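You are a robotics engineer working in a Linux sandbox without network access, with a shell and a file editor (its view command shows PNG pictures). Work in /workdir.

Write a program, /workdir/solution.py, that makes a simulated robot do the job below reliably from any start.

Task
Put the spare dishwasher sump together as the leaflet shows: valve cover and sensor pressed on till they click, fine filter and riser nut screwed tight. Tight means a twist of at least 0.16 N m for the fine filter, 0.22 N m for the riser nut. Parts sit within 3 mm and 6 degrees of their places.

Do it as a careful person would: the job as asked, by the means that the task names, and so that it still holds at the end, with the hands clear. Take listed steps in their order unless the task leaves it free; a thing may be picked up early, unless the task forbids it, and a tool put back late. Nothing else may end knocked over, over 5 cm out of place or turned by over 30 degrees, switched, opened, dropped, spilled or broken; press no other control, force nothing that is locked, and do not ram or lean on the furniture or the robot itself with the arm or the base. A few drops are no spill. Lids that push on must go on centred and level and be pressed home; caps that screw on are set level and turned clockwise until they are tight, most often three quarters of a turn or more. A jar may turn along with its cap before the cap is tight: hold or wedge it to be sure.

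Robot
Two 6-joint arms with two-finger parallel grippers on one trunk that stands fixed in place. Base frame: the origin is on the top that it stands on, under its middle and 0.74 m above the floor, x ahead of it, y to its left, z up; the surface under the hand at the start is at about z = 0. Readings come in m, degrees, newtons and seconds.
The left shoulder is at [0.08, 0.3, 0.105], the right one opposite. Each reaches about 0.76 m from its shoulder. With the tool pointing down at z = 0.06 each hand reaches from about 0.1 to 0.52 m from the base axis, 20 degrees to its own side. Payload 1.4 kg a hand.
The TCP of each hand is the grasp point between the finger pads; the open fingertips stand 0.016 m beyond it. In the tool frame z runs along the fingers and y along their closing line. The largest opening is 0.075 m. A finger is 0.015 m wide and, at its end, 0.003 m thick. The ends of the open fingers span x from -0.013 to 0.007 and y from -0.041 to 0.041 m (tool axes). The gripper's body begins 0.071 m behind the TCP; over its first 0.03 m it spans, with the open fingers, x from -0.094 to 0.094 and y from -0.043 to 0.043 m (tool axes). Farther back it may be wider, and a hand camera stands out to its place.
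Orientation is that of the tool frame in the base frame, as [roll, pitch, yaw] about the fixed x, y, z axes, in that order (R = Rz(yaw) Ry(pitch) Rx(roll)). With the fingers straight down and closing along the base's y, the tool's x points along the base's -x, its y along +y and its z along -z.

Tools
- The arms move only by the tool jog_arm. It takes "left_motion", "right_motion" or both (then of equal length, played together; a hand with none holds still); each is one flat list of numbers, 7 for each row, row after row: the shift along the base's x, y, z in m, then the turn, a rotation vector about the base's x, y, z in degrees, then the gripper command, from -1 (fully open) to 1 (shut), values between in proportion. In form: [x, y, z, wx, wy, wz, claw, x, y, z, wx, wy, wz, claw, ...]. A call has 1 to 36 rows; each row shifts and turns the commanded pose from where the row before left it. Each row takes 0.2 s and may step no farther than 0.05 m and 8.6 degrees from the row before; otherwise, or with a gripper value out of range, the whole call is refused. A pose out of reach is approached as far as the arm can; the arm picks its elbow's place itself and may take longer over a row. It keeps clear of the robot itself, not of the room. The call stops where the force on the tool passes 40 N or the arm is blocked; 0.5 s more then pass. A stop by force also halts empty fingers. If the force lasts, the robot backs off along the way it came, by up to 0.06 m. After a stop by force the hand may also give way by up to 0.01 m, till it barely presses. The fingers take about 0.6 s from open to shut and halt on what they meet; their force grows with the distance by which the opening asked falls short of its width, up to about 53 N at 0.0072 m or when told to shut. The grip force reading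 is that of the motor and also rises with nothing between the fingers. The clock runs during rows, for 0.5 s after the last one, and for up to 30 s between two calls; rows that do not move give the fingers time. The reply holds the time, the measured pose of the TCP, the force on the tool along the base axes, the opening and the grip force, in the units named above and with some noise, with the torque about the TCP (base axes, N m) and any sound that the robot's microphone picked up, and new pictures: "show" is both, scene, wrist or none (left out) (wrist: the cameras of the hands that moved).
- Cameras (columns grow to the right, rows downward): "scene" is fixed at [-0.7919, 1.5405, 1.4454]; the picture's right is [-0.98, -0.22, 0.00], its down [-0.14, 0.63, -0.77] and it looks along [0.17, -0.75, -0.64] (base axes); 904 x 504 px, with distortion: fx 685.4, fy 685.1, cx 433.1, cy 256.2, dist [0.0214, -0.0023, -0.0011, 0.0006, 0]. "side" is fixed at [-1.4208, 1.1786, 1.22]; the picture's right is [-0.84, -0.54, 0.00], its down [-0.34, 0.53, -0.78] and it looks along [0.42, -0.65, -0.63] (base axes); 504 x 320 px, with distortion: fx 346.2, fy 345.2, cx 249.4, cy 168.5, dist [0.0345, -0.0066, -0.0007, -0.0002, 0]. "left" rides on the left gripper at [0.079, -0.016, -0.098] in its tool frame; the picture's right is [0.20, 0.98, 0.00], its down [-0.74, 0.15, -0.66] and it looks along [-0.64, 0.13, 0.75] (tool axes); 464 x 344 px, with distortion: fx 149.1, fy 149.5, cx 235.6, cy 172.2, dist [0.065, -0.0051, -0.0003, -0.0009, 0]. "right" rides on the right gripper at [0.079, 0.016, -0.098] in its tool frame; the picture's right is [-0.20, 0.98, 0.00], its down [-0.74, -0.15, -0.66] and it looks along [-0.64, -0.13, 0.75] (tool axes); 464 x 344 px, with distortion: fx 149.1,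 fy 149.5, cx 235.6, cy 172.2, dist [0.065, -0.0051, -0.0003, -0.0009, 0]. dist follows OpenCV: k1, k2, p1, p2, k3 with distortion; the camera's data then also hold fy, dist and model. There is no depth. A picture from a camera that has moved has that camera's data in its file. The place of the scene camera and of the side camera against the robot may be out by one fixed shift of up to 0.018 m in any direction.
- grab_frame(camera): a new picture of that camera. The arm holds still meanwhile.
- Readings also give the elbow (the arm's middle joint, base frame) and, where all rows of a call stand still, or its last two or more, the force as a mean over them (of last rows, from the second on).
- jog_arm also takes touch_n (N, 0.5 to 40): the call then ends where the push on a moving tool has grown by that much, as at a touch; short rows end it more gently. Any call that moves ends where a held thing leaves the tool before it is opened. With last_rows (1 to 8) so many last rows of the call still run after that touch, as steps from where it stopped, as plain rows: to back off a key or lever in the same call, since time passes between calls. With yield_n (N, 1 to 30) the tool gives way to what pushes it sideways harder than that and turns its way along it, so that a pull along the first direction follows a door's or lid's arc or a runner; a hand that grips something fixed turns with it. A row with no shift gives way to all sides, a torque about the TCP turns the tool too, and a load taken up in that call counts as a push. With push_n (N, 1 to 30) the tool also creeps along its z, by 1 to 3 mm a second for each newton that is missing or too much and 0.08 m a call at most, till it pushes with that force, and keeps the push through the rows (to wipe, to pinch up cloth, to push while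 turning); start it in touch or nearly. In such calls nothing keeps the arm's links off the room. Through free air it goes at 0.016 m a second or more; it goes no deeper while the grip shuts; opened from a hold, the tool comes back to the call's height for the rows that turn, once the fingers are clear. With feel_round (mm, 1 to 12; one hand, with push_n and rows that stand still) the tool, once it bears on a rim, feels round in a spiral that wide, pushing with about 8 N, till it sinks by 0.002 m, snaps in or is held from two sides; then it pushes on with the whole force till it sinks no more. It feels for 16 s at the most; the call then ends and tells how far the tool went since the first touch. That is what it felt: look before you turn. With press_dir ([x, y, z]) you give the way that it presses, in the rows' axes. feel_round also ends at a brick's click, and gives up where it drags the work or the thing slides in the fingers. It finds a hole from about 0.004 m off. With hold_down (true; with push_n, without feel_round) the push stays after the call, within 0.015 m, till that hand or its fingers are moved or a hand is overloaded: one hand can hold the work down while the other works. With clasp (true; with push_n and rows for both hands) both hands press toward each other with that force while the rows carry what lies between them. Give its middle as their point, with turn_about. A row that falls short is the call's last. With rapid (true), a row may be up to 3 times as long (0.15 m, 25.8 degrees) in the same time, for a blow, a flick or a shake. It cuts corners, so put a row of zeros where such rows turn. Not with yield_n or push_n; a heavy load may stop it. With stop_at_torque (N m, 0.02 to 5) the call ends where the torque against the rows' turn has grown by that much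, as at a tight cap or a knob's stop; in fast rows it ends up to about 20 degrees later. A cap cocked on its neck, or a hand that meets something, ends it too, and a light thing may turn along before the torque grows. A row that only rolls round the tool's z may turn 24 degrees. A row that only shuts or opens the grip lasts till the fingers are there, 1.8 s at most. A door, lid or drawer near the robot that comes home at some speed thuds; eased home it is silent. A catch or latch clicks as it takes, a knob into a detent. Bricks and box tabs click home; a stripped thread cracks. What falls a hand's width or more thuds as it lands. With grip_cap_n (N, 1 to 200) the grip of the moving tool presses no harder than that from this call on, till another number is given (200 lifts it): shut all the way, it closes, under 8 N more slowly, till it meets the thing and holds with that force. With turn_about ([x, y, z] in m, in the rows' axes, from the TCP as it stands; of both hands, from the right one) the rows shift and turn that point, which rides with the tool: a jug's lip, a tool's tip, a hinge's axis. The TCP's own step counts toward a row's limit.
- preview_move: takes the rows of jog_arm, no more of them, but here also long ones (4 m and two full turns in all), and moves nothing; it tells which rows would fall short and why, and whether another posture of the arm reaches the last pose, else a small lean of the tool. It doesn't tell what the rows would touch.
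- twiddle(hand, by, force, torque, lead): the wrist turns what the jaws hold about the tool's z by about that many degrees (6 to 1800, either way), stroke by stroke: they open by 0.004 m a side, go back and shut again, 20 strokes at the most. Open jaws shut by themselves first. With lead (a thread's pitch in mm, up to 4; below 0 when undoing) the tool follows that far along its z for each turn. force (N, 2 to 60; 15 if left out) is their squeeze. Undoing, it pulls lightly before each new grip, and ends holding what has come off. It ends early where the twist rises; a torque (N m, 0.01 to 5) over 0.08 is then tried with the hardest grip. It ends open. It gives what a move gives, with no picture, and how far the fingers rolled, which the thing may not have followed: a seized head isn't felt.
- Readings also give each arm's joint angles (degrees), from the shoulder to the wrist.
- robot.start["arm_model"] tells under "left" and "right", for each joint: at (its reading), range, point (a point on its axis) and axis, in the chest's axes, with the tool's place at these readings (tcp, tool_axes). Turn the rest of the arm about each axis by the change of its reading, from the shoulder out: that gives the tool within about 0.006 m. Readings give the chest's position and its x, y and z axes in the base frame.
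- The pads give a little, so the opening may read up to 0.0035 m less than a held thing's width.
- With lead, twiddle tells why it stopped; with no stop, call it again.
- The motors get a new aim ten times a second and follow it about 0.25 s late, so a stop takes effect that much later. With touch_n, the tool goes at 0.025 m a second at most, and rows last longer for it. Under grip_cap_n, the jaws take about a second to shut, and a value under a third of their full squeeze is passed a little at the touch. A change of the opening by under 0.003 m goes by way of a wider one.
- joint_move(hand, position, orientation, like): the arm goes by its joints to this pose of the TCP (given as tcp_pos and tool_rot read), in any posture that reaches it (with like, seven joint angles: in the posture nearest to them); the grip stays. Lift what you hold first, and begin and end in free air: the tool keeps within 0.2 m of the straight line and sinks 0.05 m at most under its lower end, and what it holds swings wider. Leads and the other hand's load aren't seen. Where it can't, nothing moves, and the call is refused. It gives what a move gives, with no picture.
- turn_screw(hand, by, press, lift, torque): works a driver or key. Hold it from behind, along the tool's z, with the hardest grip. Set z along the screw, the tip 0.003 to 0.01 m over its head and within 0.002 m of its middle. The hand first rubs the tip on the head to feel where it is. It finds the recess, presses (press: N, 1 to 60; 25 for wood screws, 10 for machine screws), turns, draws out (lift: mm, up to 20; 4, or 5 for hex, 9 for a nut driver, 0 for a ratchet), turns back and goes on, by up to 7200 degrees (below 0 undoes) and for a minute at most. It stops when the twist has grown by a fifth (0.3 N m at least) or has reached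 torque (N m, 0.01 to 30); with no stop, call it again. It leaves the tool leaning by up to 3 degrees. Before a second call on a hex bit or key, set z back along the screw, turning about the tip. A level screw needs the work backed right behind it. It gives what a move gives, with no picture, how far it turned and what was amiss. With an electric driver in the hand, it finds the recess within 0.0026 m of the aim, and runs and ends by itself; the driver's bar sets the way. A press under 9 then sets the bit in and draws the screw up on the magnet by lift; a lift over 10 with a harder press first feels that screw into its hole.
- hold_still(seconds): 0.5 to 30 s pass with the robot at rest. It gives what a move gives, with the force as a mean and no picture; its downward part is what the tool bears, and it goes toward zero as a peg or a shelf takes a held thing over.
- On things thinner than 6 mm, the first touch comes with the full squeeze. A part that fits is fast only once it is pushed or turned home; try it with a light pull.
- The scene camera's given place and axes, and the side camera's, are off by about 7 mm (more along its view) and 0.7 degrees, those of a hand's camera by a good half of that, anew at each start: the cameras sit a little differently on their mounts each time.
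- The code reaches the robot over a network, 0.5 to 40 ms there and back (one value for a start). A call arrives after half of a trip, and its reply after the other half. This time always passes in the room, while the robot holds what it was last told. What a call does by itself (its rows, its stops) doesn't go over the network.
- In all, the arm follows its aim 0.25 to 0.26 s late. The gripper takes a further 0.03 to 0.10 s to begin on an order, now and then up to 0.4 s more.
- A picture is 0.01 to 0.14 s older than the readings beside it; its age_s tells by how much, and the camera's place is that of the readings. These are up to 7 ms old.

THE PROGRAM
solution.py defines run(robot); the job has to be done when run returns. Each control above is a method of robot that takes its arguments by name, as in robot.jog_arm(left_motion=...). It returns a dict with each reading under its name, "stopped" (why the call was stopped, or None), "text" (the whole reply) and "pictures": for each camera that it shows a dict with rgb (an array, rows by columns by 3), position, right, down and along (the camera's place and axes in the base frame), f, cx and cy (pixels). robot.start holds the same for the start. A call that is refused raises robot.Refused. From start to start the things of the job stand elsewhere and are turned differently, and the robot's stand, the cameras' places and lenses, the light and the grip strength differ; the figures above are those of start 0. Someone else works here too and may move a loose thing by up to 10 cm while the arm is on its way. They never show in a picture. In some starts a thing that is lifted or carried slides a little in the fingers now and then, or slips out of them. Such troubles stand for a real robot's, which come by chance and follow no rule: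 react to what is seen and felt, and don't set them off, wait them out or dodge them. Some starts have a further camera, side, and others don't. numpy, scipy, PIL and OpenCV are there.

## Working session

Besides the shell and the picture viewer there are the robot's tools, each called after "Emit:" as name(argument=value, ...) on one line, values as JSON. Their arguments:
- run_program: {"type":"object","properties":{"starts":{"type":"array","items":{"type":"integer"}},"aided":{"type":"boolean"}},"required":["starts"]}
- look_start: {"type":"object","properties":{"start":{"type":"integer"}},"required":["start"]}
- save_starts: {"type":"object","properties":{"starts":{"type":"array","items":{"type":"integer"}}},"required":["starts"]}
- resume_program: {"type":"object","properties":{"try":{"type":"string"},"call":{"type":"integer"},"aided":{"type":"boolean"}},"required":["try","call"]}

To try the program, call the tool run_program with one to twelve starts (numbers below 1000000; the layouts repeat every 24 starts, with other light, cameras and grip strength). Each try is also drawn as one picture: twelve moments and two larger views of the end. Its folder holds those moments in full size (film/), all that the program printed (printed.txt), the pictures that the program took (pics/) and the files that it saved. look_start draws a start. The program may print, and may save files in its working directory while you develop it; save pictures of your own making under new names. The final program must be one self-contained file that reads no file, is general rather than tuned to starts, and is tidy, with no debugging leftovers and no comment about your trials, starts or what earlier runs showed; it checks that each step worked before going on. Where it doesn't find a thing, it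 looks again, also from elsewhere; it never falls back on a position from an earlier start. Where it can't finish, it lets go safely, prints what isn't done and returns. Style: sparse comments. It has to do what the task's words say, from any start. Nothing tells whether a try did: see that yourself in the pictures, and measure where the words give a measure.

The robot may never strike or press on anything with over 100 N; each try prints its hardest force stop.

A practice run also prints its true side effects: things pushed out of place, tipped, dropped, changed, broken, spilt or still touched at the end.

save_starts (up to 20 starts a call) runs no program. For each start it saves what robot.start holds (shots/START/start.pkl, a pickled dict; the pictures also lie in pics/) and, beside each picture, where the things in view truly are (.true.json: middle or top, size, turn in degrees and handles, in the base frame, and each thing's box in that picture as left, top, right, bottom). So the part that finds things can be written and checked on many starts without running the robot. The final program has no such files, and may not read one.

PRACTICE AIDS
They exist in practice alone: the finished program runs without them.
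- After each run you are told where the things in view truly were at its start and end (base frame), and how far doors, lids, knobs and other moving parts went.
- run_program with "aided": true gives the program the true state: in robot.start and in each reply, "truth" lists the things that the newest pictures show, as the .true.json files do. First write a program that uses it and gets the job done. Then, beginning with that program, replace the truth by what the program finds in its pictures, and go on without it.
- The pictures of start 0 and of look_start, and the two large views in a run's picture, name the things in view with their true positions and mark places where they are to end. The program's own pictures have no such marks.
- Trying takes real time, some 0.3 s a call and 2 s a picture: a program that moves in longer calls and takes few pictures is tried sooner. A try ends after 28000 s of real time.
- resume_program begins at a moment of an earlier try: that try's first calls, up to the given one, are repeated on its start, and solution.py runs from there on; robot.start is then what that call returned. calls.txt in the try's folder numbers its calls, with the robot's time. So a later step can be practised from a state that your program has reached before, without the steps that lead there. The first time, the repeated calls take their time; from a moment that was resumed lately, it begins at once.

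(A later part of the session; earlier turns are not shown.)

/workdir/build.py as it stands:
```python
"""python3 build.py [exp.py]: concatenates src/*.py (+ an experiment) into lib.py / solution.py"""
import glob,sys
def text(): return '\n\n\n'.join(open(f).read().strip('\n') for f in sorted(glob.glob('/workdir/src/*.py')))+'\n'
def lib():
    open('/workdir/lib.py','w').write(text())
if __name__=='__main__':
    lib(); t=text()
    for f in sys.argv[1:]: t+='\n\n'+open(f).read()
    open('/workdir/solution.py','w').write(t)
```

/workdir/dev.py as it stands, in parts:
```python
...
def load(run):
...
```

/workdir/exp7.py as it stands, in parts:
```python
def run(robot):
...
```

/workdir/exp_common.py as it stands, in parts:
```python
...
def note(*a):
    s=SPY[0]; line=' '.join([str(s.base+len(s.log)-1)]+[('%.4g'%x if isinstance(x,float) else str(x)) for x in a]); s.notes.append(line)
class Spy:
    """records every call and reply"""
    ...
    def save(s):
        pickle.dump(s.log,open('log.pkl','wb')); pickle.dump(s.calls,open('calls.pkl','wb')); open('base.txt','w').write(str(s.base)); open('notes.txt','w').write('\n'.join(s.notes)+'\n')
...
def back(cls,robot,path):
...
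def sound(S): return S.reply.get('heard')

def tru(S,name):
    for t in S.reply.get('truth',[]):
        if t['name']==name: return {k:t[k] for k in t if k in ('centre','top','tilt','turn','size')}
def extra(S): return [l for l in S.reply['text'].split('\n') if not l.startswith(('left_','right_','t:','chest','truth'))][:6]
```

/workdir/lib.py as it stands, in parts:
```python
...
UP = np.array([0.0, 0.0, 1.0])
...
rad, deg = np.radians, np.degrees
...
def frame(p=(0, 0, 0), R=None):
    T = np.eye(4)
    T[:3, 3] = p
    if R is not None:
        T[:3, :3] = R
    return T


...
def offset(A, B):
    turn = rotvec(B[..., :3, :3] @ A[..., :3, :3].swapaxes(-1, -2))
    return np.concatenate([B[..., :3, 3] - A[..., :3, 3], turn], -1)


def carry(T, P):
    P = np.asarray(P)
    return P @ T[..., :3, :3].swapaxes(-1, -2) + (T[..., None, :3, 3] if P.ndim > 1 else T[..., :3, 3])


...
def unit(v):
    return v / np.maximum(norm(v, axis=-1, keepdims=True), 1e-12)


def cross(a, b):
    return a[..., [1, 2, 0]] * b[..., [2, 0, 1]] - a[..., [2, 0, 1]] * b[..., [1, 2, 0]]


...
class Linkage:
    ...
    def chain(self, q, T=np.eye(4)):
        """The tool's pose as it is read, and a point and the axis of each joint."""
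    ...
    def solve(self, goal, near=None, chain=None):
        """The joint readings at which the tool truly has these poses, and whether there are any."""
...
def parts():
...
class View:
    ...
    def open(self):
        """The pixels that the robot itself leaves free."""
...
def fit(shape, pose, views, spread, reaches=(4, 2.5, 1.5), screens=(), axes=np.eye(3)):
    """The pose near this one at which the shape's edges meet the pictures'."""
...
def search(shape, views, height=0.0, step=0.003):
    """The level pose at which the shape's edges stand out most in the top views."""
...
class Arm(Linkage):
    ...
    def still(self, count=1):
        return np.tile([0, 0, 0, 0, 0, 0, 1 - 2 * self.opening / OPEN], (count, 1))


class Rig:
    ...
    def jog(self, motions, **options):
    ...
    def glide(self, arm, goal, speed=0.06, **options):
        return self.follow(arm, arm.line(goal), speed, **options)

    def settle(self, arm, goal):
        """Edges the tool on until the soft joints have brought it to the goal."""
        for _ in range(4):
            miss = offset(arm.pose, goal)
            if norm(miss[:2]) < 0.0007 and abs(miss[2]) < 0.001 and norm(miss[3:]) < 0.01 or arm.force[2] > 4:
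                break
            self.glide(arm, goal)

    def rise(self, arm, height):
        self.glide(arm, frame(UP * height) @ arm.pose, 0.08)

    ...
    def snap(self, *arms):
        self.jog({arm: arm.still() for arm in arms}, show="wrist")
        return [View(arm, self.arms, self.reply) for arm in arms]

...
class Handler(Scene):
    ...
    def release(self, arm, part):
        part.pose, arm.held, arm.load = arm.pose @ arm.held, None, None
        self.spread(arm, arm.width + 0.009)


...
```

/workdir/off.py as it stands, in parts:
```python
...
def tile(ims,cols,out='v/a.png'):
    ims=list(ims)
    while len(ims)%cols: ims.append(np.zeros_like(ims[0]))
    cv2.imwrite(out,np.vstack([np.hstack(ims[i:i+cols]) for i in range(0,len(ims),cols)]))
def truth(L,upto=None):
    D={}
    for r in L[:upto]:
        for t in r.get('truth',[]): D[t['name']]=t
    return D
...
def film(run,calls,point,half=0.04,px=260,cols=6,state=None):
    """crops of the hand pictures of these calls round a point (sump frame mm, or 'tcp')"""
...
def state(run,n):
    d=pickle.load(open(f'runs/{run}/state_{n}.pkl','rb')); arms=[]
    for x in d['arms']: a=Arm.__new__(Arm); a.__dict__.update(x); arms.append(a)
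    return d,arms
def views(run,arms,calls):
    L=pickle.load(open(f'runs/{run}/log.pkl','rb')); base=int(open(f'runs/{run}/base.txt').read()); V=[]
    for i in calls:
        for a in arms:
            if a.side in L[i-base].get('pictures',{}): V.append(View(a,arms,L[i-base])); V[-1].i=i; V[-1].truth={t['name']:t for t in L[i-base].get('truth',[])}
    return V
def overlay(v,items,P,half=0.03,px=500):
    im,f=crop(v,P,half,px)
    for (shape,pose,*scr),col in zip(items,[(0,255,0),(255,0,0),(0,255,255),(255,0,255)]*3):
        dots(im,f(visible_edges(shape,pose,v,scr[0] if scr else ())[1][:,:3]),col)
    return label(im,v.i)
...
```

Emit:
resume_program(try="009_start24", call=48, aided=true)

```text
start 24: the program ran to its end; ended at 322 s after 163 calls; force stops 0; side effects: smp nut is still touched; picture: runs/015_start24/film.png
truly, at the start (base frame, m): spare sump unit middle [0.319, 0.159, 0.041], turned -91.0 degrees; riser seal middle [0.207, 0.387, 0.016], turned -81.0 degrees; sieve plate middle [0.227, 0.458, 0.025], turned 161.0 degrees; coarse strainer middle [0.376, -0.162, 0.029], turned 140.0 degrees; valve cover middle [0.31, -0.104, 0.012], turned 136.0 degrees; water sensor middle [0.107, -0.017, 0.01], turned -61.0 degrees; fine filter middle [0.303, -0.259, 0.034], turned -104.0 degrees; riser nut middle [0.281, -0.165, 0.013], turned 38.0 degrees; red tea towel middle [0.35, -0.327, 0.02], its own corners [[0.226, -0.326, 0.001], [0.316, -0.373, 0.001], [0.474, -0.258, 0.001], [0.396, -0.364, 0.02]], 19% lying open; blue parts tray middle [0.284, 0.399, 0.008], turned -81.0 degrees; beige parts tray middle [0.309, -0.091, 0.007], turned -88.0 degrees; sump leaflet middle [0.61, 0.17, 0.133], turned -91.0 degrees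; linen box middle [0.311, 0.156, -0.137], turned 0.0 degrees; green glass cloth middle [0.303, 0.647, 0.022], its own corners [[0.358, 0.699, 0.007], [0.318, 0.6, 0.001], [0.367, 0.617, 0.032], [0.238, 0.773, 0.001]], 25% lying open; new impeller middle [0.361, 0.316, -0.3], turned -90.0 degrees; axle cap middle [0.351, -0.222, -0.301], turned -90.0 degrees
truly, at the end (base frame, m): spare sump unit middle [0.319, 0.159, 0.041], turned -91.0 degrees; riser seal middle [0.32, 0.112, 0.057], turned 42.0 degrees; sieve plate middle [0.303, 0.16, 0.077], turned -91.0 degrees; coarse strainer middle [0.376, -0.162, 0.029], turned 140.0 degrees; valve cover middle [0.264, 0.151, 0.055], turned 74.0 degrees; fine filter middle [0.303, -0.259, 0.034], turned -104.0 degrees; riser nut middle [0.32, 0.112, 0.083], turned 60.0 degrees; beige parts tray middle [0.309, -0.091, 0.007], turned -88.0 degrees; red tea towel middle [0.35, -0.327, 0.02], its own corners [[0.226, -0.326, 0.001], [0.316, -0.373, 0.001], [0.474, -0.258, 0.001], [0.396, -0.364, 0.02]], 19% lying open; linen box middle [0.311, 0.156, -0.137], turned 0.0 degrees; sump leaflet middle [0.61, 0.17, 0.133], turned -91.0 degrees; blue parts tray middle [0.284, 0.398, 0.008], turned -81.0 degrees; drain pump motor middle [0.361, 0.156, -0.271], turned -90.0 degrees; scrap tray middle [0.361, -0.004, -0.306], turned -90.0 degrees; spare spray arm middle [0.181, 0.156, -0.286], turned -90.0 degrees; new impeller middle [0.361, 0.316, -0.3], turned -90.0 degrees
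```

```bash
cd /workdir && cat > n.sh <<'E'
#!/bin/bash
# n.sh [run] : notes of a run (default: last)
r=${1:-$(ls runs | tail -1)}; sed "s/'size': \[[^]]*\], //; s/'centre': //; s/np.float64//g; s/  */ /g" runs/$r/notes.txt | cut -c1-${W:-220}
E
chmod +x n.sh; ./n.sh
```

```text
50 hover riser seal 0.93 [-0.2 -0. 0. 0.1 0.1 -0. ]
52 down None [-0.5 0.1 -1. -0.7 1.1 1.9]
53 grip 0.0072 36.4 [-1.8 -0.2 -1.2 -0.3 5.9 0.4]
55 inhand 0.86 [-0.7 0.8 -1.1 45. -4.4 -0. ] 0.007
55 KEEP
58 inhand 0.83 [ 0.9 0.1 -1. -32. 9.1 0. ] 0.007
58 sump 0.95 [-0.4 -0.1 -0. 2.6 -0.9 -3.8] part [ 17.8 -45.7 102.4] {[0.318, 0.113, 0.102], 'tilt': 21}
60 near [ 0.5 -0.5 -0.9 -1.7 0.8 -3.3]
61 inhand 0.86 [ 0.4 0.1 -0.7 -18.8 9.1 0. ] 0.007
61 sump 0.95 [ 0.1 0.9 -0.2 1.8 -1. 0.2] part [ 17.2 -48.3 93.6] {[0.317, 0.11, 0.092], 'tilt': 20}
62 in None [-0.6 -0.7 1. -2.8 -2.3 -1.7] [ 0.4 -0.1 1.3] None
63 inhand 0.81 [ 0.2 0. -0.3 0.7 3.2 0. ] 0.007
63 sump 0.93 [ 0.1 0.3 -0.1 1.9 -1.6 -1. ] part [ 17. -47.2 84.8] {[0.317, 0.111, 0.083], 'tilt': 20}
64 pull [ 2.1 0.4 -1.9 7.1 4.9 2.3]
65 inhand 0.84 [ 0. 0. 0. 3.3 -1.6 0. ] 0.007
65 sump 0.96 [ 0.1 0.9 0.1 2.4 -1.4 1.2] part [ 18.5 -47. 82. ] {[0.319, 0.111, 0.08], 'tilt': 19}
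69 KEEP
69 {[0.319, 0.111, 0.078], 'tilt': 14}
71 hover valve ball 1 [-0.5 -0.6 -0. 0. -0. -0. ]
75 down None [-0.1 1.7 -1.4 1.4 5.3 -0.4]
79 grip 0.0144 28.6 [-0.3 0.9 -1. 5.2 4.2 -1.6]
81 inhand 0.62 [-1.1 0.3 -0.9 0.3 11.8 -0. ] 0.0144
81 KEEP
83 inhand 0 [ 0. 0. 0. -0. -0. 0.] 0.0144
83 sump 0.96 [-0.2 0.4 -0.1 -0.2 0.7 2.2] part [-27.6 -14.2 70.5] {[0.272, 0.146, 0.071], 'tilt': 5}
88 near [ 1.1 -0. 0.6 -2.8 -1.8 0.8]
89 inhand 0 [-0. 0. 0. -0. 0. -0.] 0.0144
89 sump 0.96 [-0.1 0.5 0.2 0.1 0.2 0.2] part [-27. -12.4 60.4] {[0.273, 0.148, 0.061], 'tilt': 4}
90 in None [-0.7 0.3 -1.3 -0.9 -0.2 -0.6] [-0.8 0.1 0.8] None
91 inhand 0 [0. 0. 0. 0. 0. 0.] 0.0144
91 sump 0.91 [-0.1 0.3 0.2 -0. -0.2 1. ] part [-28.6 -11.5 55.1] {[0.272, 0.149, 0.056], 'tilt': 4}
95 KEEP
95 {[0.273, 0.148, 0.048], 'tilt': 24}
97 hover water sensor 0.94 [-0.4 -0.8 -0.1 0. -0.1 -0. ]
102 down None [ 1.2 1.1 -2.9 0.1 0.2 2.2]
107 grip 0.0146 37 [ 0.3 0.6 0.3 -0.9 -2.1 -3. ]
109 inhand 0.79 [ -0.9 0. 0.1 -0.9 -27.1 -0. ] 0.0146
109 KEEP
111 inhand 0.86 [-0.3 0.2 0.4 -2.4 1.5 -0.1] 0.0146
111 sump 0.98 [-0.3 -0.4 -0.1 -0.2 -0. 2. ] part [-29.2 -57.5 70.6] {[0.27, 0.102, 0.071], 'tilt': 1}
114 near [ 0.3 -0.1 -1. -2.5 3. -1. ]
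115 inhand 0.86 [-0.3 0.1 0.5 -2.1 3.3 -0.1] 0.0146
115 sump 0.98 [-0.4 0.3 0.2 0.9 0.6 2.1] part [-29.5 -58.7 58.2] {[0.269, 0.101, 0.059], 'tilt': 2}
116 in stopped in row 1 (left hand): the force on the tool changed [-0.8 -0.4 6.9 -3.2 4.6 -1.1] [-1.9 1.6 -0.5] None
117 inhand 0.93 [-0.3 0.1 0.6 -1.4 11. -0. ] 0.0146
117 sump 0.97 [ 0.1 0.1 -0.3 0.8 0.5 1.8] part [-29.9 -57.9 55.7] {[0.269, 0.102, 0.057], 'tilt': 2}
121 KEEP
121 {[0.283, 0.108, 0.051], 'tilt': 115}
125 poke [ -2.2 -0.1 -13.7 -10. 5.4 -3.6] [ 0.6 -1.5 8.6] None
128 hover valve cover 0.79 [-1.4 -1. -0.2 -0. -0.1 -0. ]
133 down None [ 1.7 -0.2 -2.5 0.7 -1.4 0.7]
138 grip 0.0284 36.9 [ 0. -0.4 0.5 -3. -4.6 9.2]
140 inhand 0.79 [-2.1 0.2 0.8 0.7 27.9 -0. ] 0.0284
140 KEEP
142 inhand 1 [-0.4 -0. 0.9 0.7 -8.8 -0. ] 0.0284
142 sump 0.96 [ 0. 0.4 0.2 -0.3 0.6 2.3] part [-26.5 -13.9 76. ] {[0.273, 0.147, 0.078], 'tilt': 2}
143 near [-0.3 0.1 1. -0.3 0.9 0.3]
144 inhand 1 [-0.4 0. 0.4 0.4 3. -0. ] 0.0284
144 sump 0.94 [ 0.3 0.5 0.2 0.1 -0. 2.2] part [-28.3 -12.2 68.4] {[0.271, 0.149, 0.071], 'tilt': 1}
145 in stopped in row 2 (left hand): the force on the tool changed [-1.7 0.5 6.2 0.9 4. -1.4] [-0.8 -0.1 0.3] None
146 inhand 1 [ -0.3 0. 0.3 0.3 -13.4 -0. ] 0.0284
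146 sump 0.98 [ 0.2 0.1 0.4 -0.4 -0. 0.4] part [-29.2 -11.5 55.9] {[0.27, 0.149, 0.059], 'tilt': 1}
150 KEEP
150 {[0.264, 0.151, 0.055], 'tilt': 31}
154 poke [ -0.7 -0.4 5.2 -9.3 -11.8 1.5] [ 2.3 -0.7 9.4] None
155 KEEP
157 hover sieve plate 0.71 [ -0.9 4.3 0.2 -0.3 -0.6 -14.4]
161 down None [ 1.3 0.5 -0.1 6.2 -1.5 -4.4]
163 grip 0.0094 53 [ 0.5 -0.7 -0.8 -2.1 1.6 2.8]
165 inhand 0.63 [ 1. 0.1 -0.4 2. 0.3 1.7] 0.0094
165 KEEP
168 inhand 0.71 [ 0. -0.4 -0.3 7. 2.1 6.5] 0.0094
168 sump 0.42 [ 0.3 0. -0.3 -0.5 0.3 -2. ] part [ -2.1 0.9 101.2] {[0.3, 0.16, 0.1], 'tilt': 0}
169 near [-0.3 -0.4 0.2 -0.6 6.2 -1.7]
170 inhand 0.61 [ 0. -0.5 -0.7 1.7 12.4 -8.5] 0.0094
170 sump 0.66 [ 0.3 -0.7 0.9 -1.1 -0.8 0.6] part [-1. -0.4 93.4] {[0.301, 0.159, 0.093], 'tilt': 0}
171 in stopped in row 5 (left hand): the force on the tool changed [ 0.6 0.6 8.5 2.6 0.6 -7. ] [-0.2 -0.4 -0.3] None
172 inhand 0.63 [-0.2 0.9 1.3 -7.6 11.9 -7. ] 0.0094
172 sump 0.66 [ 0.9 0.4 0.1 -0.2 0.5 -0.9] part [ 0.7 -0. 79.2] {[0.302, 0.16, 0.079], 'tilt': 1}
176 KEEP
176 {[0.303, 0.16, 0.076], 'tilt': 5}
179 hover riser nut 0.05 [ 1.8 -1.2 -0. 0. 0. -0. ]
186 find riser nut (array([ 305.9, -113. , 13. ]), (0.0004946651336624785))
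188 hover riser nut 0.81 [ 1.8 0. -0.2 0.2 -0.1 0.1]
194 down None [-0.7 0.5 -3.7 4.3 4.2 3.8]
199 grip 0.0364 53 [-0. 0.8 -1.1 0.7 -2.1 0. ]
201 inhand 0.63 [ -0.9 0.4 2. 1.4 -65.1 0.1] 0.0364
201 KEEP
203 inhand 0.69 [-0.4 0.2 0.5 2.6 5.9 0.1] 0.0364
203 sump 0.68 [ 0.2 -0.1 0.6 -0.8 0.4 1.4] part [ 21.1 -45.7 98.6] {[0.322, 0.112, 0.102], 'tilt': 3}
208 near [ 0.2 -0.3 0.7 -2.1 -1.5 0. ]
209 inhand 0.69 [ 0.3 -0.1 -0.1 -0.9 28.8 -0. ] 0.0364
209 sump 0.68 [ 0.1 -0.4 0.5 -0.9 0.4 -1.9] part [ 20.7 -48.1 93.1] {[0.321, 0.11, 0.096], 'tilt': 3}
210 in stopped in row 2 (left hand): the force on the tool changed [-1. 0.7 6.8 0.2 -0.5 1.7] [-0.4 0. 0. ] None
211 inhand 0.76 [ 0.2 -0.2 0.2 -2.4 18.4 -0. ] 0.0364
211 sump 0.67 [-0.1 -1.1 0.2 -1.2 0.7 -4.5] part [ 19.9 -46.7 79.7] {[0.32, 0.112, 0.083], 'tilt': 3}
211 KEEP
```

```bash
cd /workdir && ls runs | tail -3
python3 - <<'E'
from off import *
L=pickle.load(open('runs/015_start24/log.pkl','rb'))
for i,r in enumerate(L):
    for t in r.get('truth',[]):
        if t['name']=='riser seal' and i+48>64: print(i+48,r['t'],t['centre'],t['tilt'],end=' | ')
L,V,d=film('015_start24',[63,65,67,69,83,117,119,146,148,172,174,211],'tcp',0.04,300,4)
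E
```

```text
013_start24
014_start24
015_start24
65 129.3 [0.319, 0.111, 0.08] 19 | 66 130.4 [0.319, 0.111, 0.078] 14 | 67 131.2 [0.319, 0.111, 0.078] 14 | 68 132.2 [0.319, 0.111, 0.078] 14 | 69 132.9 [0.319, 0.111, 0.078] 14 | 70 136.8 [0.319, 0.111, 0.078] 14 | 71 137.6 [0.319, 0.111, 0.078] 14 | 72 138.5 [0.319, 0.111, 0.078] 14 | 73 139.3 [0.319, 0.111, 0.078] 14 | 74 140.0 [0.319, 0.111, 0.078] 14 | 75 141.2 [0.319, 0.111, 0.078] 14 | 76 141.9 [0.319, 0.111, 0.078] 14 | 77 142.7 [0.319, 0.111, 0.078] 14 | 78 143.4 [0.319, 0.111, 0.078] 14 | 79 144.9 [0.319, 0.111, 0.078] 14 | 80 146.5 [0.319, 0.111, 0.078] 14 | 81 147.3 [0.319, 0.111, 0.078] 14 | 82 151.2 [0.319, 0.111, 0.078] 14 | 83 152.0 [0.319, 0.111, 0.078] 14 | 84 152.8 [0.319, 0.111, 0.078] 14 | 85 153.5 [0.319, 0.111, 0.078] 14 | 86 154.3 [0.319, 0.111, 0.078] 14 | 87 155.0 [0.319, 0.111, 0.078] 14 | 88 155.8 [0.319, 0.111, 0.078] 14 | 89 156.5 [0.319, 0.111, 0.078] 14 | 90 157.3 [0.319, 0.111, 0.078] 14 | 91 158.1 [0.319, 0.111, 0.078] 14 | 92 159.3 [0.319, 0.111, 0.078] 14 | 93 160.0 [0.319, 0.111, 0.078] 14 | 94 161.0 [0.319, 0.111, 0.078] 14 | 95 161.7 [0.319, 0.111, 0.078] 14 | 96 165.8 [0.319, 0.111, 0.078] 14 | 97 166.5 [0.319, 0.111, 0.078] 14 | 98 167.5 [0.319, 0.111, 0.078] 14 | 99 168.3 [0.319, 0.111, 0.078] 14 | 100 169.0 [0.319, 0.111, 0.078] 14 | 101 169.8 [0.319, 0.111, 0.078] 14 | 102 170.9 [0.319, 0.111, 0.078] 14 | 103 171.6 [0.319, 0.111, 0.078] 14 | 104 172.4 [0.319, 0.111, 0.078] 14 | 105 173.1 [0.319, 0.111, 0.078] 14 | 106 173.9 [0.319, 0.111, 0.078] 14 | 107 175.2 [0.319, 0.111, 0.078] 14 | 108 176.8 [0.319, 0.111, 0.078] 14 | 109 177.5 [0.319, 0.111, 0.078] 14 | 110 183.0 [0.319, 0.111, 0.078] 14 | 111 183.8 [0.319, 0.111, 0.078] 14 | 112 184.7 [0.319, 0.111, 0.078] 14 | 113 185.4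 [0.319, 0.111, 0.078] 14 | 114 186.2 [0.319, 0.111, 0.078] 14 | 115 186.9 [0.319, 0.111, 0.078] 14 | 116 188.2 [0.319, 0.111, 0.078] 14 | 117 189.0 [0.319, 0.111, 0.078] 14 | 118 190.2 [0.319, 0.111, 0.078] 14 | 119 190.9 [0.319, 0.111, 0.078] 14 | 120 191.9 [0.319, 0.111, 0.078] 14 | 121 192.7 [0.319, 0.111, 0.078] 14 | 122 194.1 [0.319, 0.111, 0.078] 14 | 123 194.9 [0.319, 0.111, 0.078] 14 | 124 195.8 [0.319, 0.111, 0.078] 14 | 125 197.3 [0.319, 0.111, 0.078] 14 | 126 198.9 [0.32, 0.111, 0.078] 14 | 127 201.5 [0.32, 0.111, 0.078] 14 | 128 202.3 [0.32, 0.111, 0.078] 14 | 129 203.3 [0.32, 0.111, 0.078] 14 | 130 204.0 [0.32, 0.111, 0.078] 14 | 131 204.8 [0.32, 0.111, 0.078] 14 | 132 205.5 [0.32, 0.111, 0.078] 14 | 133 206.6 [0.32, 0.111, 0.078] 14 | 134 207.4 [0.32, 0.111, 0.078] 14 | 135 208.1 [0.32, 0.111, 0.078] 14 | 136 208.9 [0.32, 0.111, 0.078] 14 | 137 209.6 [0.32, 0.111, 0.078] 14 | 138 211.0 [0.32, 0.111, 0.078] 14 | 139 211.9 [0.32, 0.111, 0.078] 14 | 140 212.7 [0.32, 0.111, 0.078] 14 | 141 216.3 [0.32, 0.111, 0.078] 14 | 142 217.1 [0.32, 0.111, 0.078] 14 | 143 217.9 [0.32, 0.111, 0.078] 14 | 144 218.6 [0.32, 0.111, 0.078] 14 | 145 220.3 [0.32, 0.111, 0.078] 14 | 146 221.1 [0.32, 0.111, 0.078] 14 | 147 222.3 [0.32, 0.111, 0.078] 14 | 148 223.0 [0.32, 0.111, 0.078] 14 | 149 224.0 [0.32, 0.111, 0.078] 14 | 150 224.7 [0.32, 0.111, 0.078] 14 | 151 226.0 [0.32, 0.111, 0.078] 14 | 152 226.8 [0.32, 0.111, 0.078] 14 | 153 227.9 [0.32, 0.111, 0.078] 14 | 154 229.4 [0.32, 0.111, 0.078] 14 | 155 231.0 [0.32, 0.111, 0.078] 14 | 156 237.3 [0.32, 0.111, 0.078] 14 | 157 238.0 [0.32, 0.111, 0.078] 14 | 158 239.0 [0.32, 0.111, 0.078] 14 | 159 239.8 [0.32, 0.111, 0.078] 14 | 160 240.5 [0.32, 0.111, 0.078] 14 | 161 241.6 [0.32, 0.111, 0.078] 14 | 162 242.3 [0.32, 0.111, 0.078] 14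 | 163 243.5 [0.32, 0.111, 0.078] 14 | 164 245.1 [0.32, 0.111, 0.078] 14 | 165 245.8 [0.32, 0.111, 0.078] 14 | 166 253.7 [0.32, 0.111, 0.078] 14 | 167 255.0 [0.32, 0.111, 0.078] 14 | 168 255.8 [0.32, 0.111, 0.078] 14 | 169 256.6 [0.32, 0.112, 0.057] 0 | 170 257.3 [0.32, 0.112, 0.057] 0 | 171 259.1 [0.32, 0.112, 0.057] 0 | 172 259.9 [0.32, 0.112, 0.057] 0 | 173 261.1 [0.32, 0.112, 0.057] 0 | 174 261.8 [0.32, 0.112, 0.057] 0 | 175 262.8 [0.32, 0.112, 0.057] 0 | 176 263.5 [0.32, 0.112, 0.057] 0 | 177 268.9 [0.32, 0.112, 0.057] 0 | 178 273.3 [0.32, 0.112, 0.057] 0 | 179 274.1 [0.32, 0.112, 0.057] 0 | 180 278.7 [0.32, 0.112, 0.057] 0 | 181 283.0 [0.32, 0.112, 0.057] 0 | 182 283.8 [0.32, 0.112, 0.057] 0 | 183 287.6 [0.32, 0.112, 0.057] 0 | 184 288.3 [0.32, 0.112, 0.057] 0 | 185 295.3 [0.32, 0.112, 0.057] 0 | 186 296.1 [0.32, 0.112, 0.057] 0 | 187 298.2 [0.32, 0.112, 0.057] 0 | 188 298.9 [0.32, 0.112, 0.057] 0 | 189 299.9 [0.32, 0.112, 0.057] 0 | 190 300.7 [0.32, 0.112, 0.057] 0 | 191 301.4 [0.32, 0.112, 0.057] 0 | 192 302.2 [0.32, 0.112, 0.057] 0 | 193 302.9 [0.32, 0.112, 0.057] 0 | 194 304.1 [0.32, 0.112, 0.057] 0 | 195 304.8 [0.32, 0.112, 0.057] 0 | 196 305.7 [0.32, 0.112, 0.057] 0 | 197 306.4 [0.32, 0.112, 0.057] 0 | 198 307.2 [0.32, 0.112, 0.057] 0 | 199 308.8 [0.32, 0.112, 0.057] 0 | 200 309.8 [0.32, 0.112, 0.057] 0 | 201 310.6 [0.32, 0.112, 0.057] 0 | 202 314.2 [0.32, 0.112, 0.057] 0 | 203 315.0 [0.32, 0.112, 0.057] 0 | 204 315.8 [0.32, 0.112, 0.057] 0 | 205 316.5 [0.32, 0.112, 0.057] 0 | 206 317.3 [0.32, 0.112, 0.057] 0 | 207 318.1 [0.32, 0.112, 0.057] 0 | 208 318.8 [0.32, 0.112, 0.057] 0 | 209 319.6 [0.32, 0.112, 0.057] 0 | 210 321.2 [0.32, 0.112, 0.057] 0 | 211 321.9 [0.32, 0.112, 0.057] 0 | 
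```

View /workdir/v/a.png

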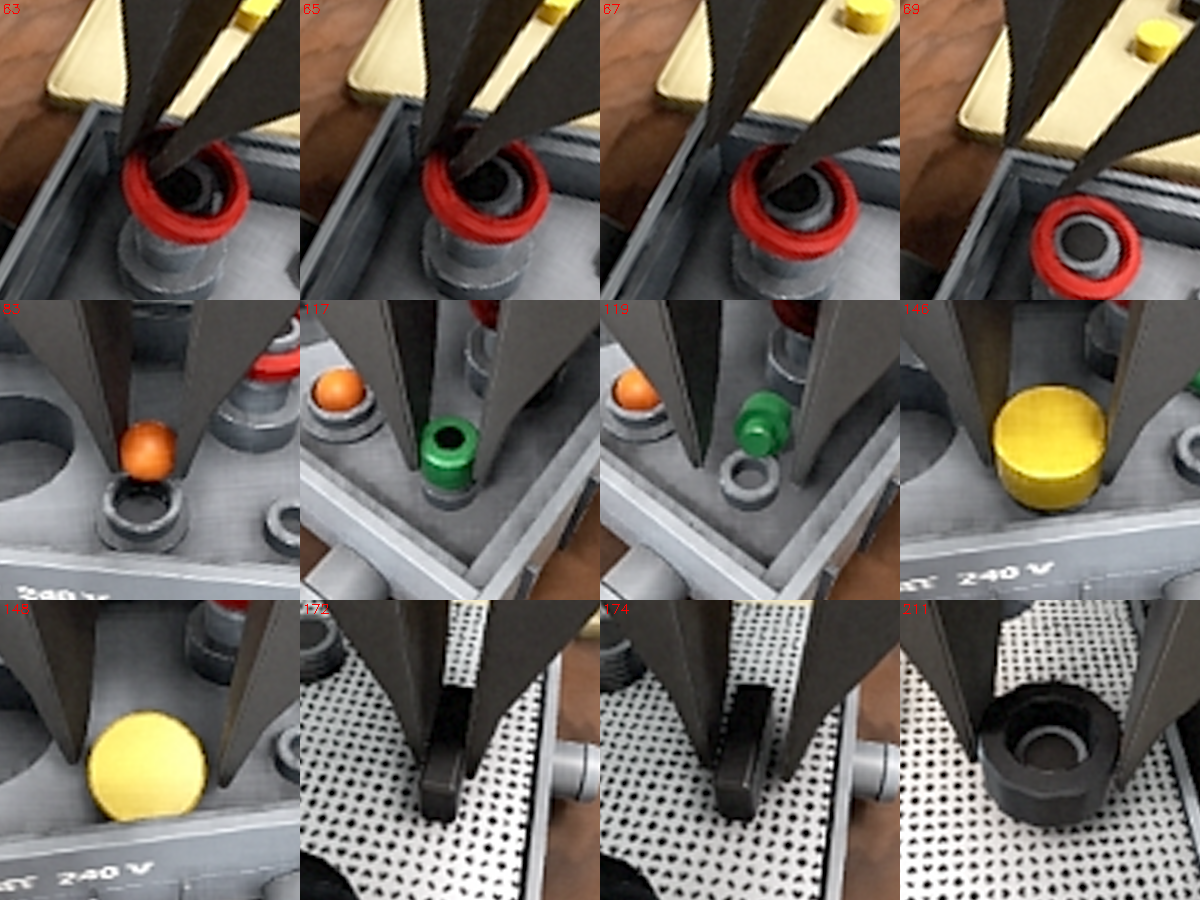

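```bash
cd /workdir && cat > t12.py <<'E'
from off import *
from itertools import product
def inhand(name,runs):
    """views with the part in the hand + truth; the start pose comes from the nearest earlier state"""
    out=[]
    for run,n,calls in runs:
        d,arms=state(run,n)
        for v in views(run,arms,calls):
            if v.arm.held is not None: out.append((v,v.hand@v.arm.held,np.array(v.truth[name]['centre'])*1000,d['sump']))
    return out
DATA={'valve cover':[('015_start24',140,[140,142,144,146]),('012_start24',138,[138,140,142,144])],
 'water sensor':[('015_start24',109,[109,111,115,117]),('012_start24',102,[102,104,108,110])],
 'riser nut':[('015_start24',201,[201,203,209,211])],'valve ball':[('015_start24',81,[81,83,89,91]),('012_start24',82,[82,84,86,88])],
 'sieve plate':[('015_start24',165,[165,168,170,172])]}
def test(name,shape,show=False,half=0.022):
    rows=[];ims=[]
    for v,p,t,s in inhand(name,DATA[name]):
        f=fit(shape,p,[v],[0.004,0.004,0.004,0.01,0.03,0.01],(4,2,1.5,1.5),axes=v.hand[:3,:3])
        c=1000*carry(f.pose,UP*shape.height/2); rows.append([c[2]-t[2],f.share])
        if show: ims.append(overlay(v,[(shape,f.pose)],c/1000,half,375))
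    rows=np.array(rows); return ims if show else '%s mean %.2f share %.2f'%(rows[:,0].round(1),rows[:,0].mean(),rows[:,1].mean())
if __name__=='__main__':
    P={p.name:p for p in parts()}; ims=[]
    for n in DATA:
        print(n,test(n,P[n].shape))
        if n!='sieve plate': ims+=test(n,P[n].shape,True,P[n].shape.radius*1.2+0.005)[:3]
    tile([ims[i+3*j] for i in range(3) for j in range(4)],4)
E
python3 t12.py
```

```text
valve cover [-3.  -2.1 -2.5 -2.7 -3.2 -2.3 -2.6 -2.5] mean -2.60 share 0.96
water sensor [-1.8 -1.5 -2.  -2.2 -2.5 -4.4 -3.3 -3.9] mean -2.70 share 0.94
riser nut [-3.  -2.8 -1.8 -3.8] mean -2.85 share 0.73
valve ball [-0.1 -0.5 -0.3 -0.7  0.2 -2.4 -2.3 -2.3] mean -1.05 share 0.46
sieve plate [1.4 1.1 0.9 0. ] mean 0.83 share 0.66
```

View /workdir/v/a.png

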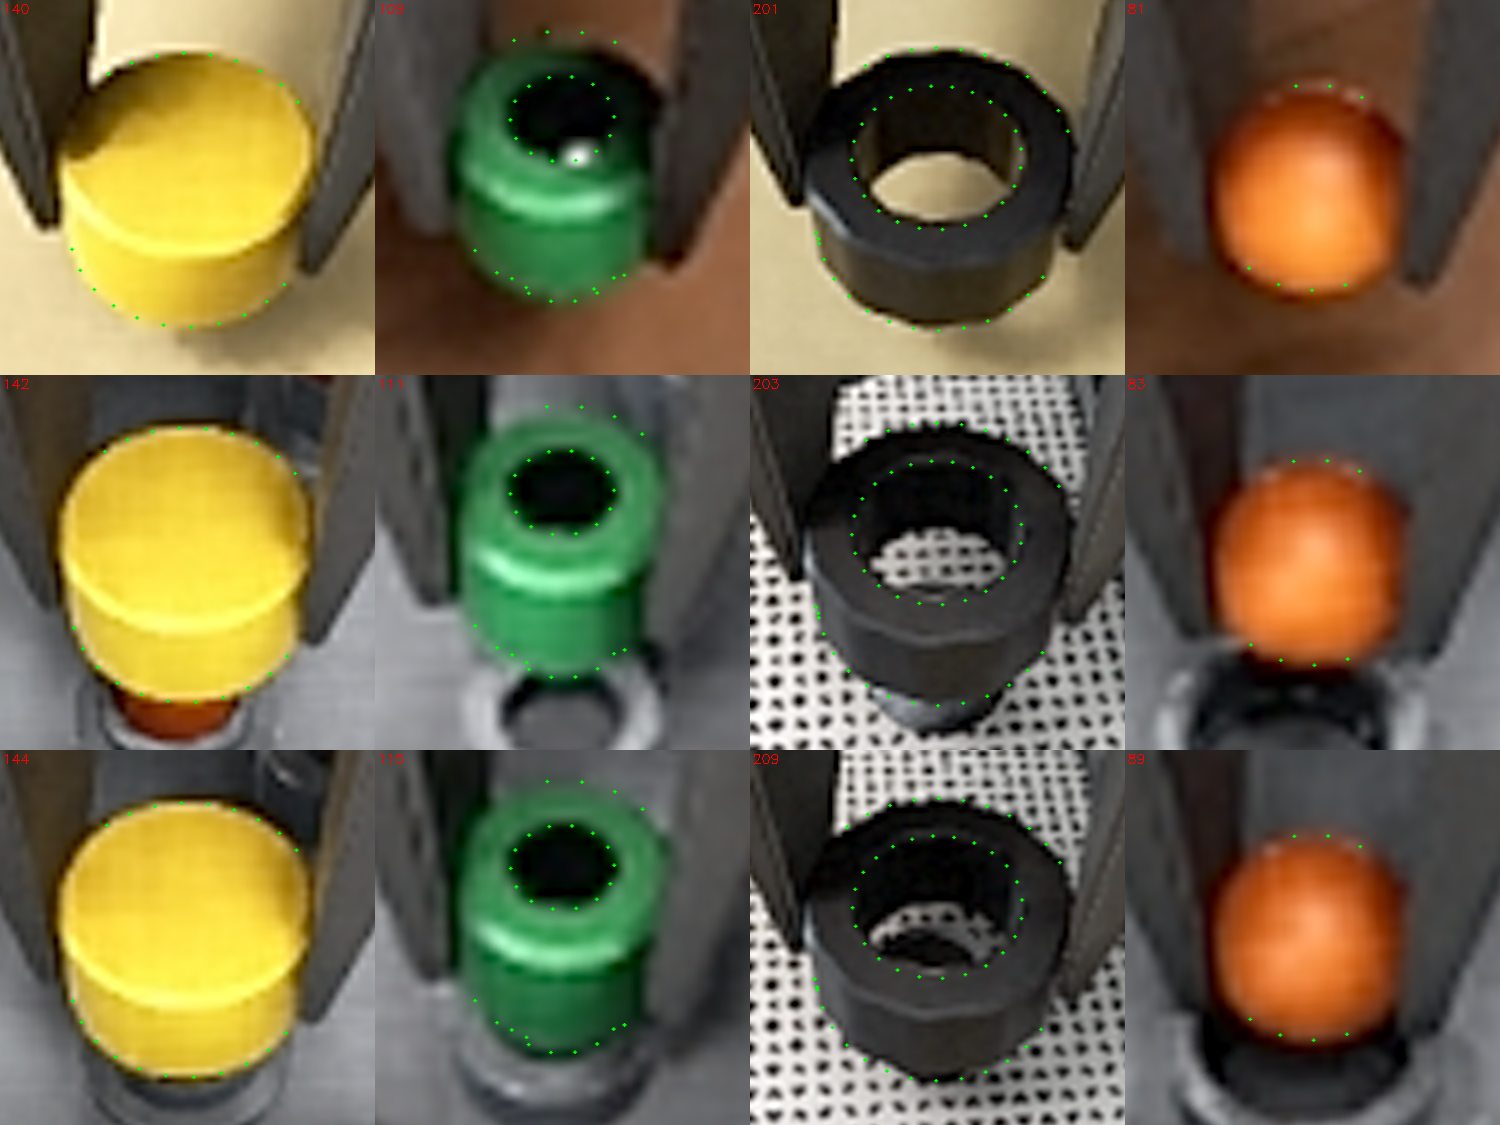

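```bash
cd /workdir && cat > exp8.py <<'E'
def run(robot):
    robot=Spy(robot); sensor=robot.start['left_grip_width']<0.02
    S=back(Handler,robot,'/workdir/runs/015_start24/state_%d.pkl'%(109 if sensor else 140)); arm=S.arms[0]; name='water sensor' if sensor else 'valve cover'; robot.base=117 if sensor else 146
    try:
        hand=arm.pose; t=S.reply['t']
        S.jog({arm:arm.still(5)},push_n=10,feel_round=7); note('feel',S.reply['t']-t,1000*offset(hand,arm.pose),arm.force,arm.width,sound(S),extra(S)[1:4])
        S.snap(arm); note(tru(S,name),tru(S,'spare sump unit'))
    except Exception: print(traceback.format_exc())
    finally: robot.save()
E
python3 build.py exp_common.py exp_ins.py exp8.py
```

```text
(no output)
```

Emit:
resume_program(try="015_start24", call=117, aided=true)

```text
start 24: the program ran to its end; ended at 207 s after 2 calls; force stops 0; side effects: smp probe is still touched; smp seal is still touched; picture: runs/016_start24/film.png
truly, at the start (base frame, m): spare sump unit middle [0.319, 0.159, 0.041], turned -91.0 degrees; riser seal middle [0.207, 0.387, 0.016], turned -81.0 degrees; sieve plate middle [0.227, 0.458, 0.025], turned 161.0 degrees; coarse strainer middle [0.376, -0.162, 0.029], turned 140.0 degrees; valve cover middle [0.31, -0.104, 0.012], turned 136.0 degrees; water sensor middle [0.107, -0.017, 0.01], turned -61.0 degrees; fine filter middle [0.303, -0.259, 0.034], turned -104.0 degrees; riser nut middle [0.281, -0.165, 0.013], turned 38.0 degrees; red tea towel middle [0.35, -0.327, 0.02], its own corners [[0.226, -0.326, 0.001], [0.316, -0.373, 0.001], [0.474, -0.258, 0.001], [0.396, -0.364, 0.02]], 19% lying open; blue parts tray middle [0.284, 0.399, 0.008], turned -81.0 degrees; beige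 parts tray middle [0.309, -0.091, 0.007], turned -88.0 degrees; sump leaflet middle [0.61, 0.17, 0.133], turned -91.0 degrees; linen box middle [0.311, 0.156, -0.137], turned 0.0 degrees; green glass cloth middle [0.303, 0.647, 0.022], its own corners [[0.358, 0.699, 0.007], [0.318, 0.6, 0.001], [0.367, 0.617, 0.032], [0.238, 0.773, 0.001]], 25% lying open; new impeller middle [0.361, 0.316, -0.3], turned -90.0 degrees; axle cap middle [0.351, -0.222, -0.301], turned -90.0 degrees
truly, at the end (base frame, m): spare sump unit middle [0.319, 0.159, 0.041], turned -91.0 degrees; valve ball middle [0.273, 0.148, 0.048], turned -121.0 degrees; riser seal middle [0.319, 0.111, 0.078], turned 49.0 degrees; sieve plate middle [0.227, 0.463, 0.025], turned 161.0 degrees; coarse strainer middle [0.376, -0.162, 0.029], turned 140.0 degrees; valve cover middle [0.31, -0.104, 0.012], turned 136.0 degrees; water sensor middle [0.27, 0.103, 0.052], turned 34.0 degrees; fine filter middle [0.303, -0.259, 0.034], turned -104.0 degrees; riser nut middle [0.281, -0.165, 0.013], turned 38.0 degrees; beige parts tray middle [0.309, -0.091, 0.007], turned -88.0 degrees; red tea towel middle [0.35, -0.327, 0.02], its own corners [[0.226, -0.326, 0.001], [0.316, -0.373, 0.001], [0.474, -0.258, 0.001], [0.396, -0.364, 0.02]], 19% lying open; linen box middle [0.311, 0.156, -0.137], turned 0.0 degrees; blue parts tray middle [0.284, 0.398, 0.008], turned -81.0 degrees; sump leaflet middle [0.61, 0.17, 0.133], turned -91.0 degrees; drain pump motor middle [0.361, 0.156, -0.271], turned -90.0 degrees; spare spray arm middle [0.181, 0.156, -0.286], turned -90.0 degrees
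```

Emit:
resume_program(try="015_start24", call=146, aided=true)

```text
start 24: the program ran to its end; ended at 239 s after 2 calls; force stops 0; side effects: smp hat is still touched; picture: runs/017_start24/film.png
truly, at the start (base frame, m): spare sump unit middle [0.319, 0.159, 0.041], turned -91.0 degrees; riser seal middle [0.207, 0.387, 0.016], turned -81.0 degrees; sieve plate middle [0.227, 0.458, 0.025], turned 161.0 degrees; coarse strainer middle [0.376, -0.162, 0.029], turned 140.0 degrees; valve cover middle [0.31, -0.104, 0.012], turned 136.0 degrees; water sensor middle [0.107, -0.017, 0.01], turned -61.0 degrees; fine filter middle [0.303, -0.259, 0.034], turned -104.0 degrees; riser nut middle [0.281, -0.165, 0.013], turned 38.0 degrees; red tea towel middle [0.35, -0.327, 0.02], its own corners [[0.226, -0.326, 0.001], [0.316, -0.373, 0.001], [0.474, -0.258, 0.001], [0.396, -0.364, 0.02]], 19% lying open; blue parts tray middle [0.284, 0.399, 0.008], turned -81.0 degrees; beige parts tray middle [0.309, -0.091, 0.007], turned -88.0 degrees; sump leaflet middle [0.61, 0.17, 0.133], turned -91.0 degrees; linen box middle [0.311, 0.156, -0.137], turned 0.0 degrees; green glass cloth middle [0.303, 0.647, 0.022], its own corners [[0.358, 0.699, 0.007], [0.318, 0.6, 0.001], [0.367, 0.617, 0.032], [0.238, 0.773, 0.001]], 25% lying open; new impeller middle [0.361, 0.316, -0.3], turned -90.0 degrees; axle cap middle [0.351, -0.222, -0.301], turned -90.0 degrees
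truly, at the end (base frame, m): spare sump unit middle [0.319, 0.159, 0.041], turned -91.0 degrees; riser seal middle [0.32, 0.111, 0.078], turned 46.0 degrees; sieve plate middle [0.227, 0.463, 0.025], turned 161.0 degrees; coarse strainer middle [0.376, -0.162, 0.029], turned 140.0 degrees; valve cover middle [0.272, 0.147, 0.058], turned 75.0 degrees; water sensor middle [0.297, 0.088, 0.048], turned -48.0 degrees; fine filter middle [0.303, -0.259, 0.034], turned -104.0 degrees; riser nut middle [0.281, -0.165, 0.013], turned 38.0 degrees; linen box middle [0.311, 0.156, -0.137], turned 0.0 degrees; red tea towel middle [0.35, -0.327, 0.02], its own corners [[0.226, -0.326, 0.001], [0.316, -0.373, 0.001], [0.474, -0.258, 0.001], [0.396, -0.364, 0.02]], 19% lying open; beige parts tray middle [0.309, -0.091, 0.007], turned -88.0 degrees; blue parts tray middle [0.284, 0.398, 0.008], turned -81.0 degrees; sump leaflet middle [0.61, 0.17, 0.133], turned -91.0 degrees; drain pump motor middle [0.361, 0.156, -0.271], turned -90.0 degrees; spare spray arm middle [0.181, 0.156, -0.286], turned -90.0 degrees; scrap tray middle [0.361, -0.004, -0.306], turned -90.0 degrees
```

```bash
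cd /workdir && W=600 ./n.sh 016_start24; W=600 ./n.sh 017_start24
```

```text
118 feel 16.8 [ 0.8 1.8 -5.4 -70.1 0.4 -9.7] [0.3 1.2 0. ] 0.0146 None ['the left tool went since the first touch: [0.0012, 0.0021, -0.0051]', 'stopped in row 5 (left hand): it sank and bears again, or is held from two sides; the commanded pose is now the measured one']
119 {[0.27, 0.103, 0.052], 'tilt': 5} {'centre': [0.319, 0.159, 0.041], 'size': [0.19, 0.204, 0.081], 'tilt': 0}
147 feel 17.4 [ 0.2 -4.3 -1.9 29.6 -30.7 1.1] [1.7 2. 9. ] 0.0284 None ['the left tool went since the first touch: [0.0006, -0.0018, -0.0005]']
148 {[0.272, 0.147, 0.058], 'tilt': 3} {'centre': [0.319, 0.159, 0.041], 'size': [0.19, 0.204, 0.081], 'tilt': 0}
```

```bash
cd /workdir
cat > exp9.py <<'E'
def run(robot):
    robot=Spy(robot); S=back(Handler,robot,'/workdir/runs/015_start24/state_109.pkl'); arm=S.arms[0]; robot.base=111
    rng=np.random.default_rng(1)
    def rows(steps):
        r=arm.still(len(steps)).astype(float); q=arm.q; T=arm.pose; P=[T]
        for s in steps: P.append(frame(s)@P[-1])
        Q=arm.solve(np.array(P),q)[0]; C=arm.chain(Q)[0]; m=offset(C[:-1],C[1:]); r[:,:3]=m[:,:3]; r[:,3:6]=deg(m[:,3:]); return r
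    try:
        base=arm.pose; rad_=unit((base[:3,3]-arm.foot)*[1,1,0]); tan=cross(UP,rad_)
        def err(goal): m=offset(goal,arm.pose)[:3]*1000; return (round(m@rad_,1),round(m@tan,1),round(m[2],1))
        for mode in 'ABCD':
            out=[]
            for k in range(10):
                goal=frame(np.r_[rng.uniform(-0.001,0.001,2),0])@base; c=offset(arm.pose,goal)[:3]; z=np.zeros(3)
                if mode=='A': S.jog({arm:rows([UP*0.004+c,UP*0.004,z,-UP*0.004,-UP*0.002,-UP*0.002])})
                if mode=='B': S.jog({arm:rows([UP*0.005+c,UP*0.005+tan*0.005,z,-tan*0.005,-UP*0.004,-UP*0.003,-UP*0.003])})
                if mode=='C':
                    S.rise(arm,0.006); S.settle(arm,frame(UP*0.004)@goal); S.glide(arm,frame(-UP*0.005)@arm.pose)
                if mode=='D':
                    pts=[0.004*(1-i/14)*np.array([np.cos(i*np.pi/2.5),np.sin(i*np.pi/2.5),0])+UP*0.006*min(1,(i+1)/2)+c for i in range(15)]+[c+UP*0.003,c]
                    S.jog({arm:rows(np.diff([z]+pts,axis=0))})
                out.append(err(goal))
            note(mode,np.array(out).T.tolist(),np.array(out)[1:].std(0))
    except Exception: print(traceback.format_exc())
    finally: robot.save()
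E
python3 build.py exp_common.py exp_ins.py exp9.py
```

```text
(no output)
```

Emit:
resume_program(try="015_start24", call=111)

```text
start 24: the program ran to its end; ended at 296 s after 77 calls; force stops 0; side effects: smp probe is still touched; picture: runs/018_start24/film.png
truly, at the start (base frame, m): spare sump unit middle [0.319, 0.159, 0.041], turned -91.0 degrees; riser seal middle [0.207, 0.387, 0.016], turned -81.0 degrees; sieve plate middle [0.227, 0.458, 0.025], turned 161.0 degrees; coarse strainer middle [0.376, -0.162, 0.029], turned 140.0 degrees; valve cover middle [0.31, -0.104, 0.012], turned 136.0 degrees; water sensor middle [0.107, -0.017, 0.01], turned -61.0 degrees; fine filter middle [0.303, -0.259, 0.034], turned -104.0 degrees; riser nut middle [0.281, -0.165, 0.013], turned 38.0 degrees; red tea towel middle [0.35, -0.327, 0.02], its own corners [[0.226, -0.326, 0.001], [0.316, -0.373, 0.001], [0.474, -0.258, 0.001], [0.396, -0.364, 0.02]], 19% lying open; blue parts tray middle [0.284, 0.399, 0.008], turned -81.0 degrees; beige parts tray middle [0.309, -0.091, 0.007], turned -88.0 degrees; sump leaflet middle [0.61, 0.17, 0.133], turned -91.0 degrees; linen box middle [0.311, 0.156, -0.137], turned 0.0 degrees; green glass cloth middle [0.303, 0.647, 0.022], its own corners [[0.358, 0.699, 0.007], [0.318, 0.6, 0.001], [0.367, 0.617, 0.032], [0.238, 0.773, 0.001]], 25% lying open; new impeller middle [0.361, 0.316, -0.3], turned -90.0 degrees; axle cap middle [0.351, -0.222, -0.301], turned -90.0 degrees
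truly, at the end (base frame, m): spare sump unit middle [0.319, 0.159, 0.041], turned -91.0 degrees; valve ball middle [0.273, 0.148, 0.048], turned -121.0 degrees; riser seal middle [0.319, 0.111, 0.078], turned 46.0 degrees; sieve plate middle [0.227, 0.463, 0.025], turned 161.0 degrees; coarse strainer middle [0.376, -0.162, 0.029], turned 140.0 degrees; valve cover middle [0.31, -0.104, 0.012], turned 136.0 degrees; water sensor middle [0.271, 0.104, 0.072], turned 35.0 degrees; fine filter middle [0.303, -0.259, 0.034], turned -104.0 degrees; riser nut middle [0.281, -0.165, 0.013], turned 38.0 degrees; beige parts tray middle [0.309, -0.091, 0.007], turned -88.0 degrees; red tea towel middle [0.35, -0.327, 0.02], its own corners [[0.226, -0.326, 0.001], [0.316, -0.373, 0.001], [0.474, -0.258, 0.001], [0.396, -0.364, 0.02]], 19% lying open; linen box middle [0.311, 0.156, -0.137], turned 0.0 degrees; blue parts tray middle [0.284, 0.398, 0.008], turned -81.0 degrees; sump leaflet middle [0.61, 0.17, 0.133], turned -91.0 degrees; drain pump motor middle [0.361, 0.156, -0.271], turned -90.0 degrees; spare spray arm middle [0.181, 0.156, -0.286], turned -90.0 degrees
```

```bash
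cd /workdir && W=600 ./n.sh
```

```text
121 A [[0.3, 1.0, -1.0, 0.9, 0.0, -1.3, 0.3, -0.3, 0.4, -0.1], [-0.4, 0.8, -0.2, 0.4, 0.8, -0.2, -0.5, -0.4, -0.0, 0.5], [-1.0, -0.1, -0.5, 0.7, -0.6, 0.1, 0.4, -0.7, -0.0, 0.9]] [0.7 0.5 0.5]
131 B [[-0.4, -0.1, -0.0, 0.2, -0.0, 0.3, 1.2, -1.7, 0.1, 1.6], [0.3, 1.3, -1.2, -0.3, 1.8, -0.2, -0.7, 0.7, 0.1, 0.1], [-0.2, -0.3, 0.5, -0.9, -0.1, 0.9, -0.7, -1.2, 0.9, 1.1]] [0.9 0.9 0.8]
178 C [[-1.6, -0.9, 0.1, 2.4, -1.3, -0.4, -0.3, -0.8, 0.2, 0.3], [0.2, -0.3, -1.0, 0.2, -0.5, -0.4, 0.7, 0.7, 0.1, 0.2], [0.5, -1.2, 0.0, 1.6, -1.1, -1.7, 0.6, 0.4, -0.7, 1.9]] [1. 0.5 1.2]
188 D [[-0.2, 0.4, -1.1, 0.6, 0.2, -0.2, -0.9, 1.2, -0.7, -0.3], [0.0, -0.2, 0.3, -0.4, -0.5, 0.8, -0.2, 0.4, -0.3, 0.6], [-0.2, 0.8, -2.0, 1.0, 0.9, -0.2, -0.9, 1.7, -1.4, 0.9]] [0.7 0.4 1.2]
```

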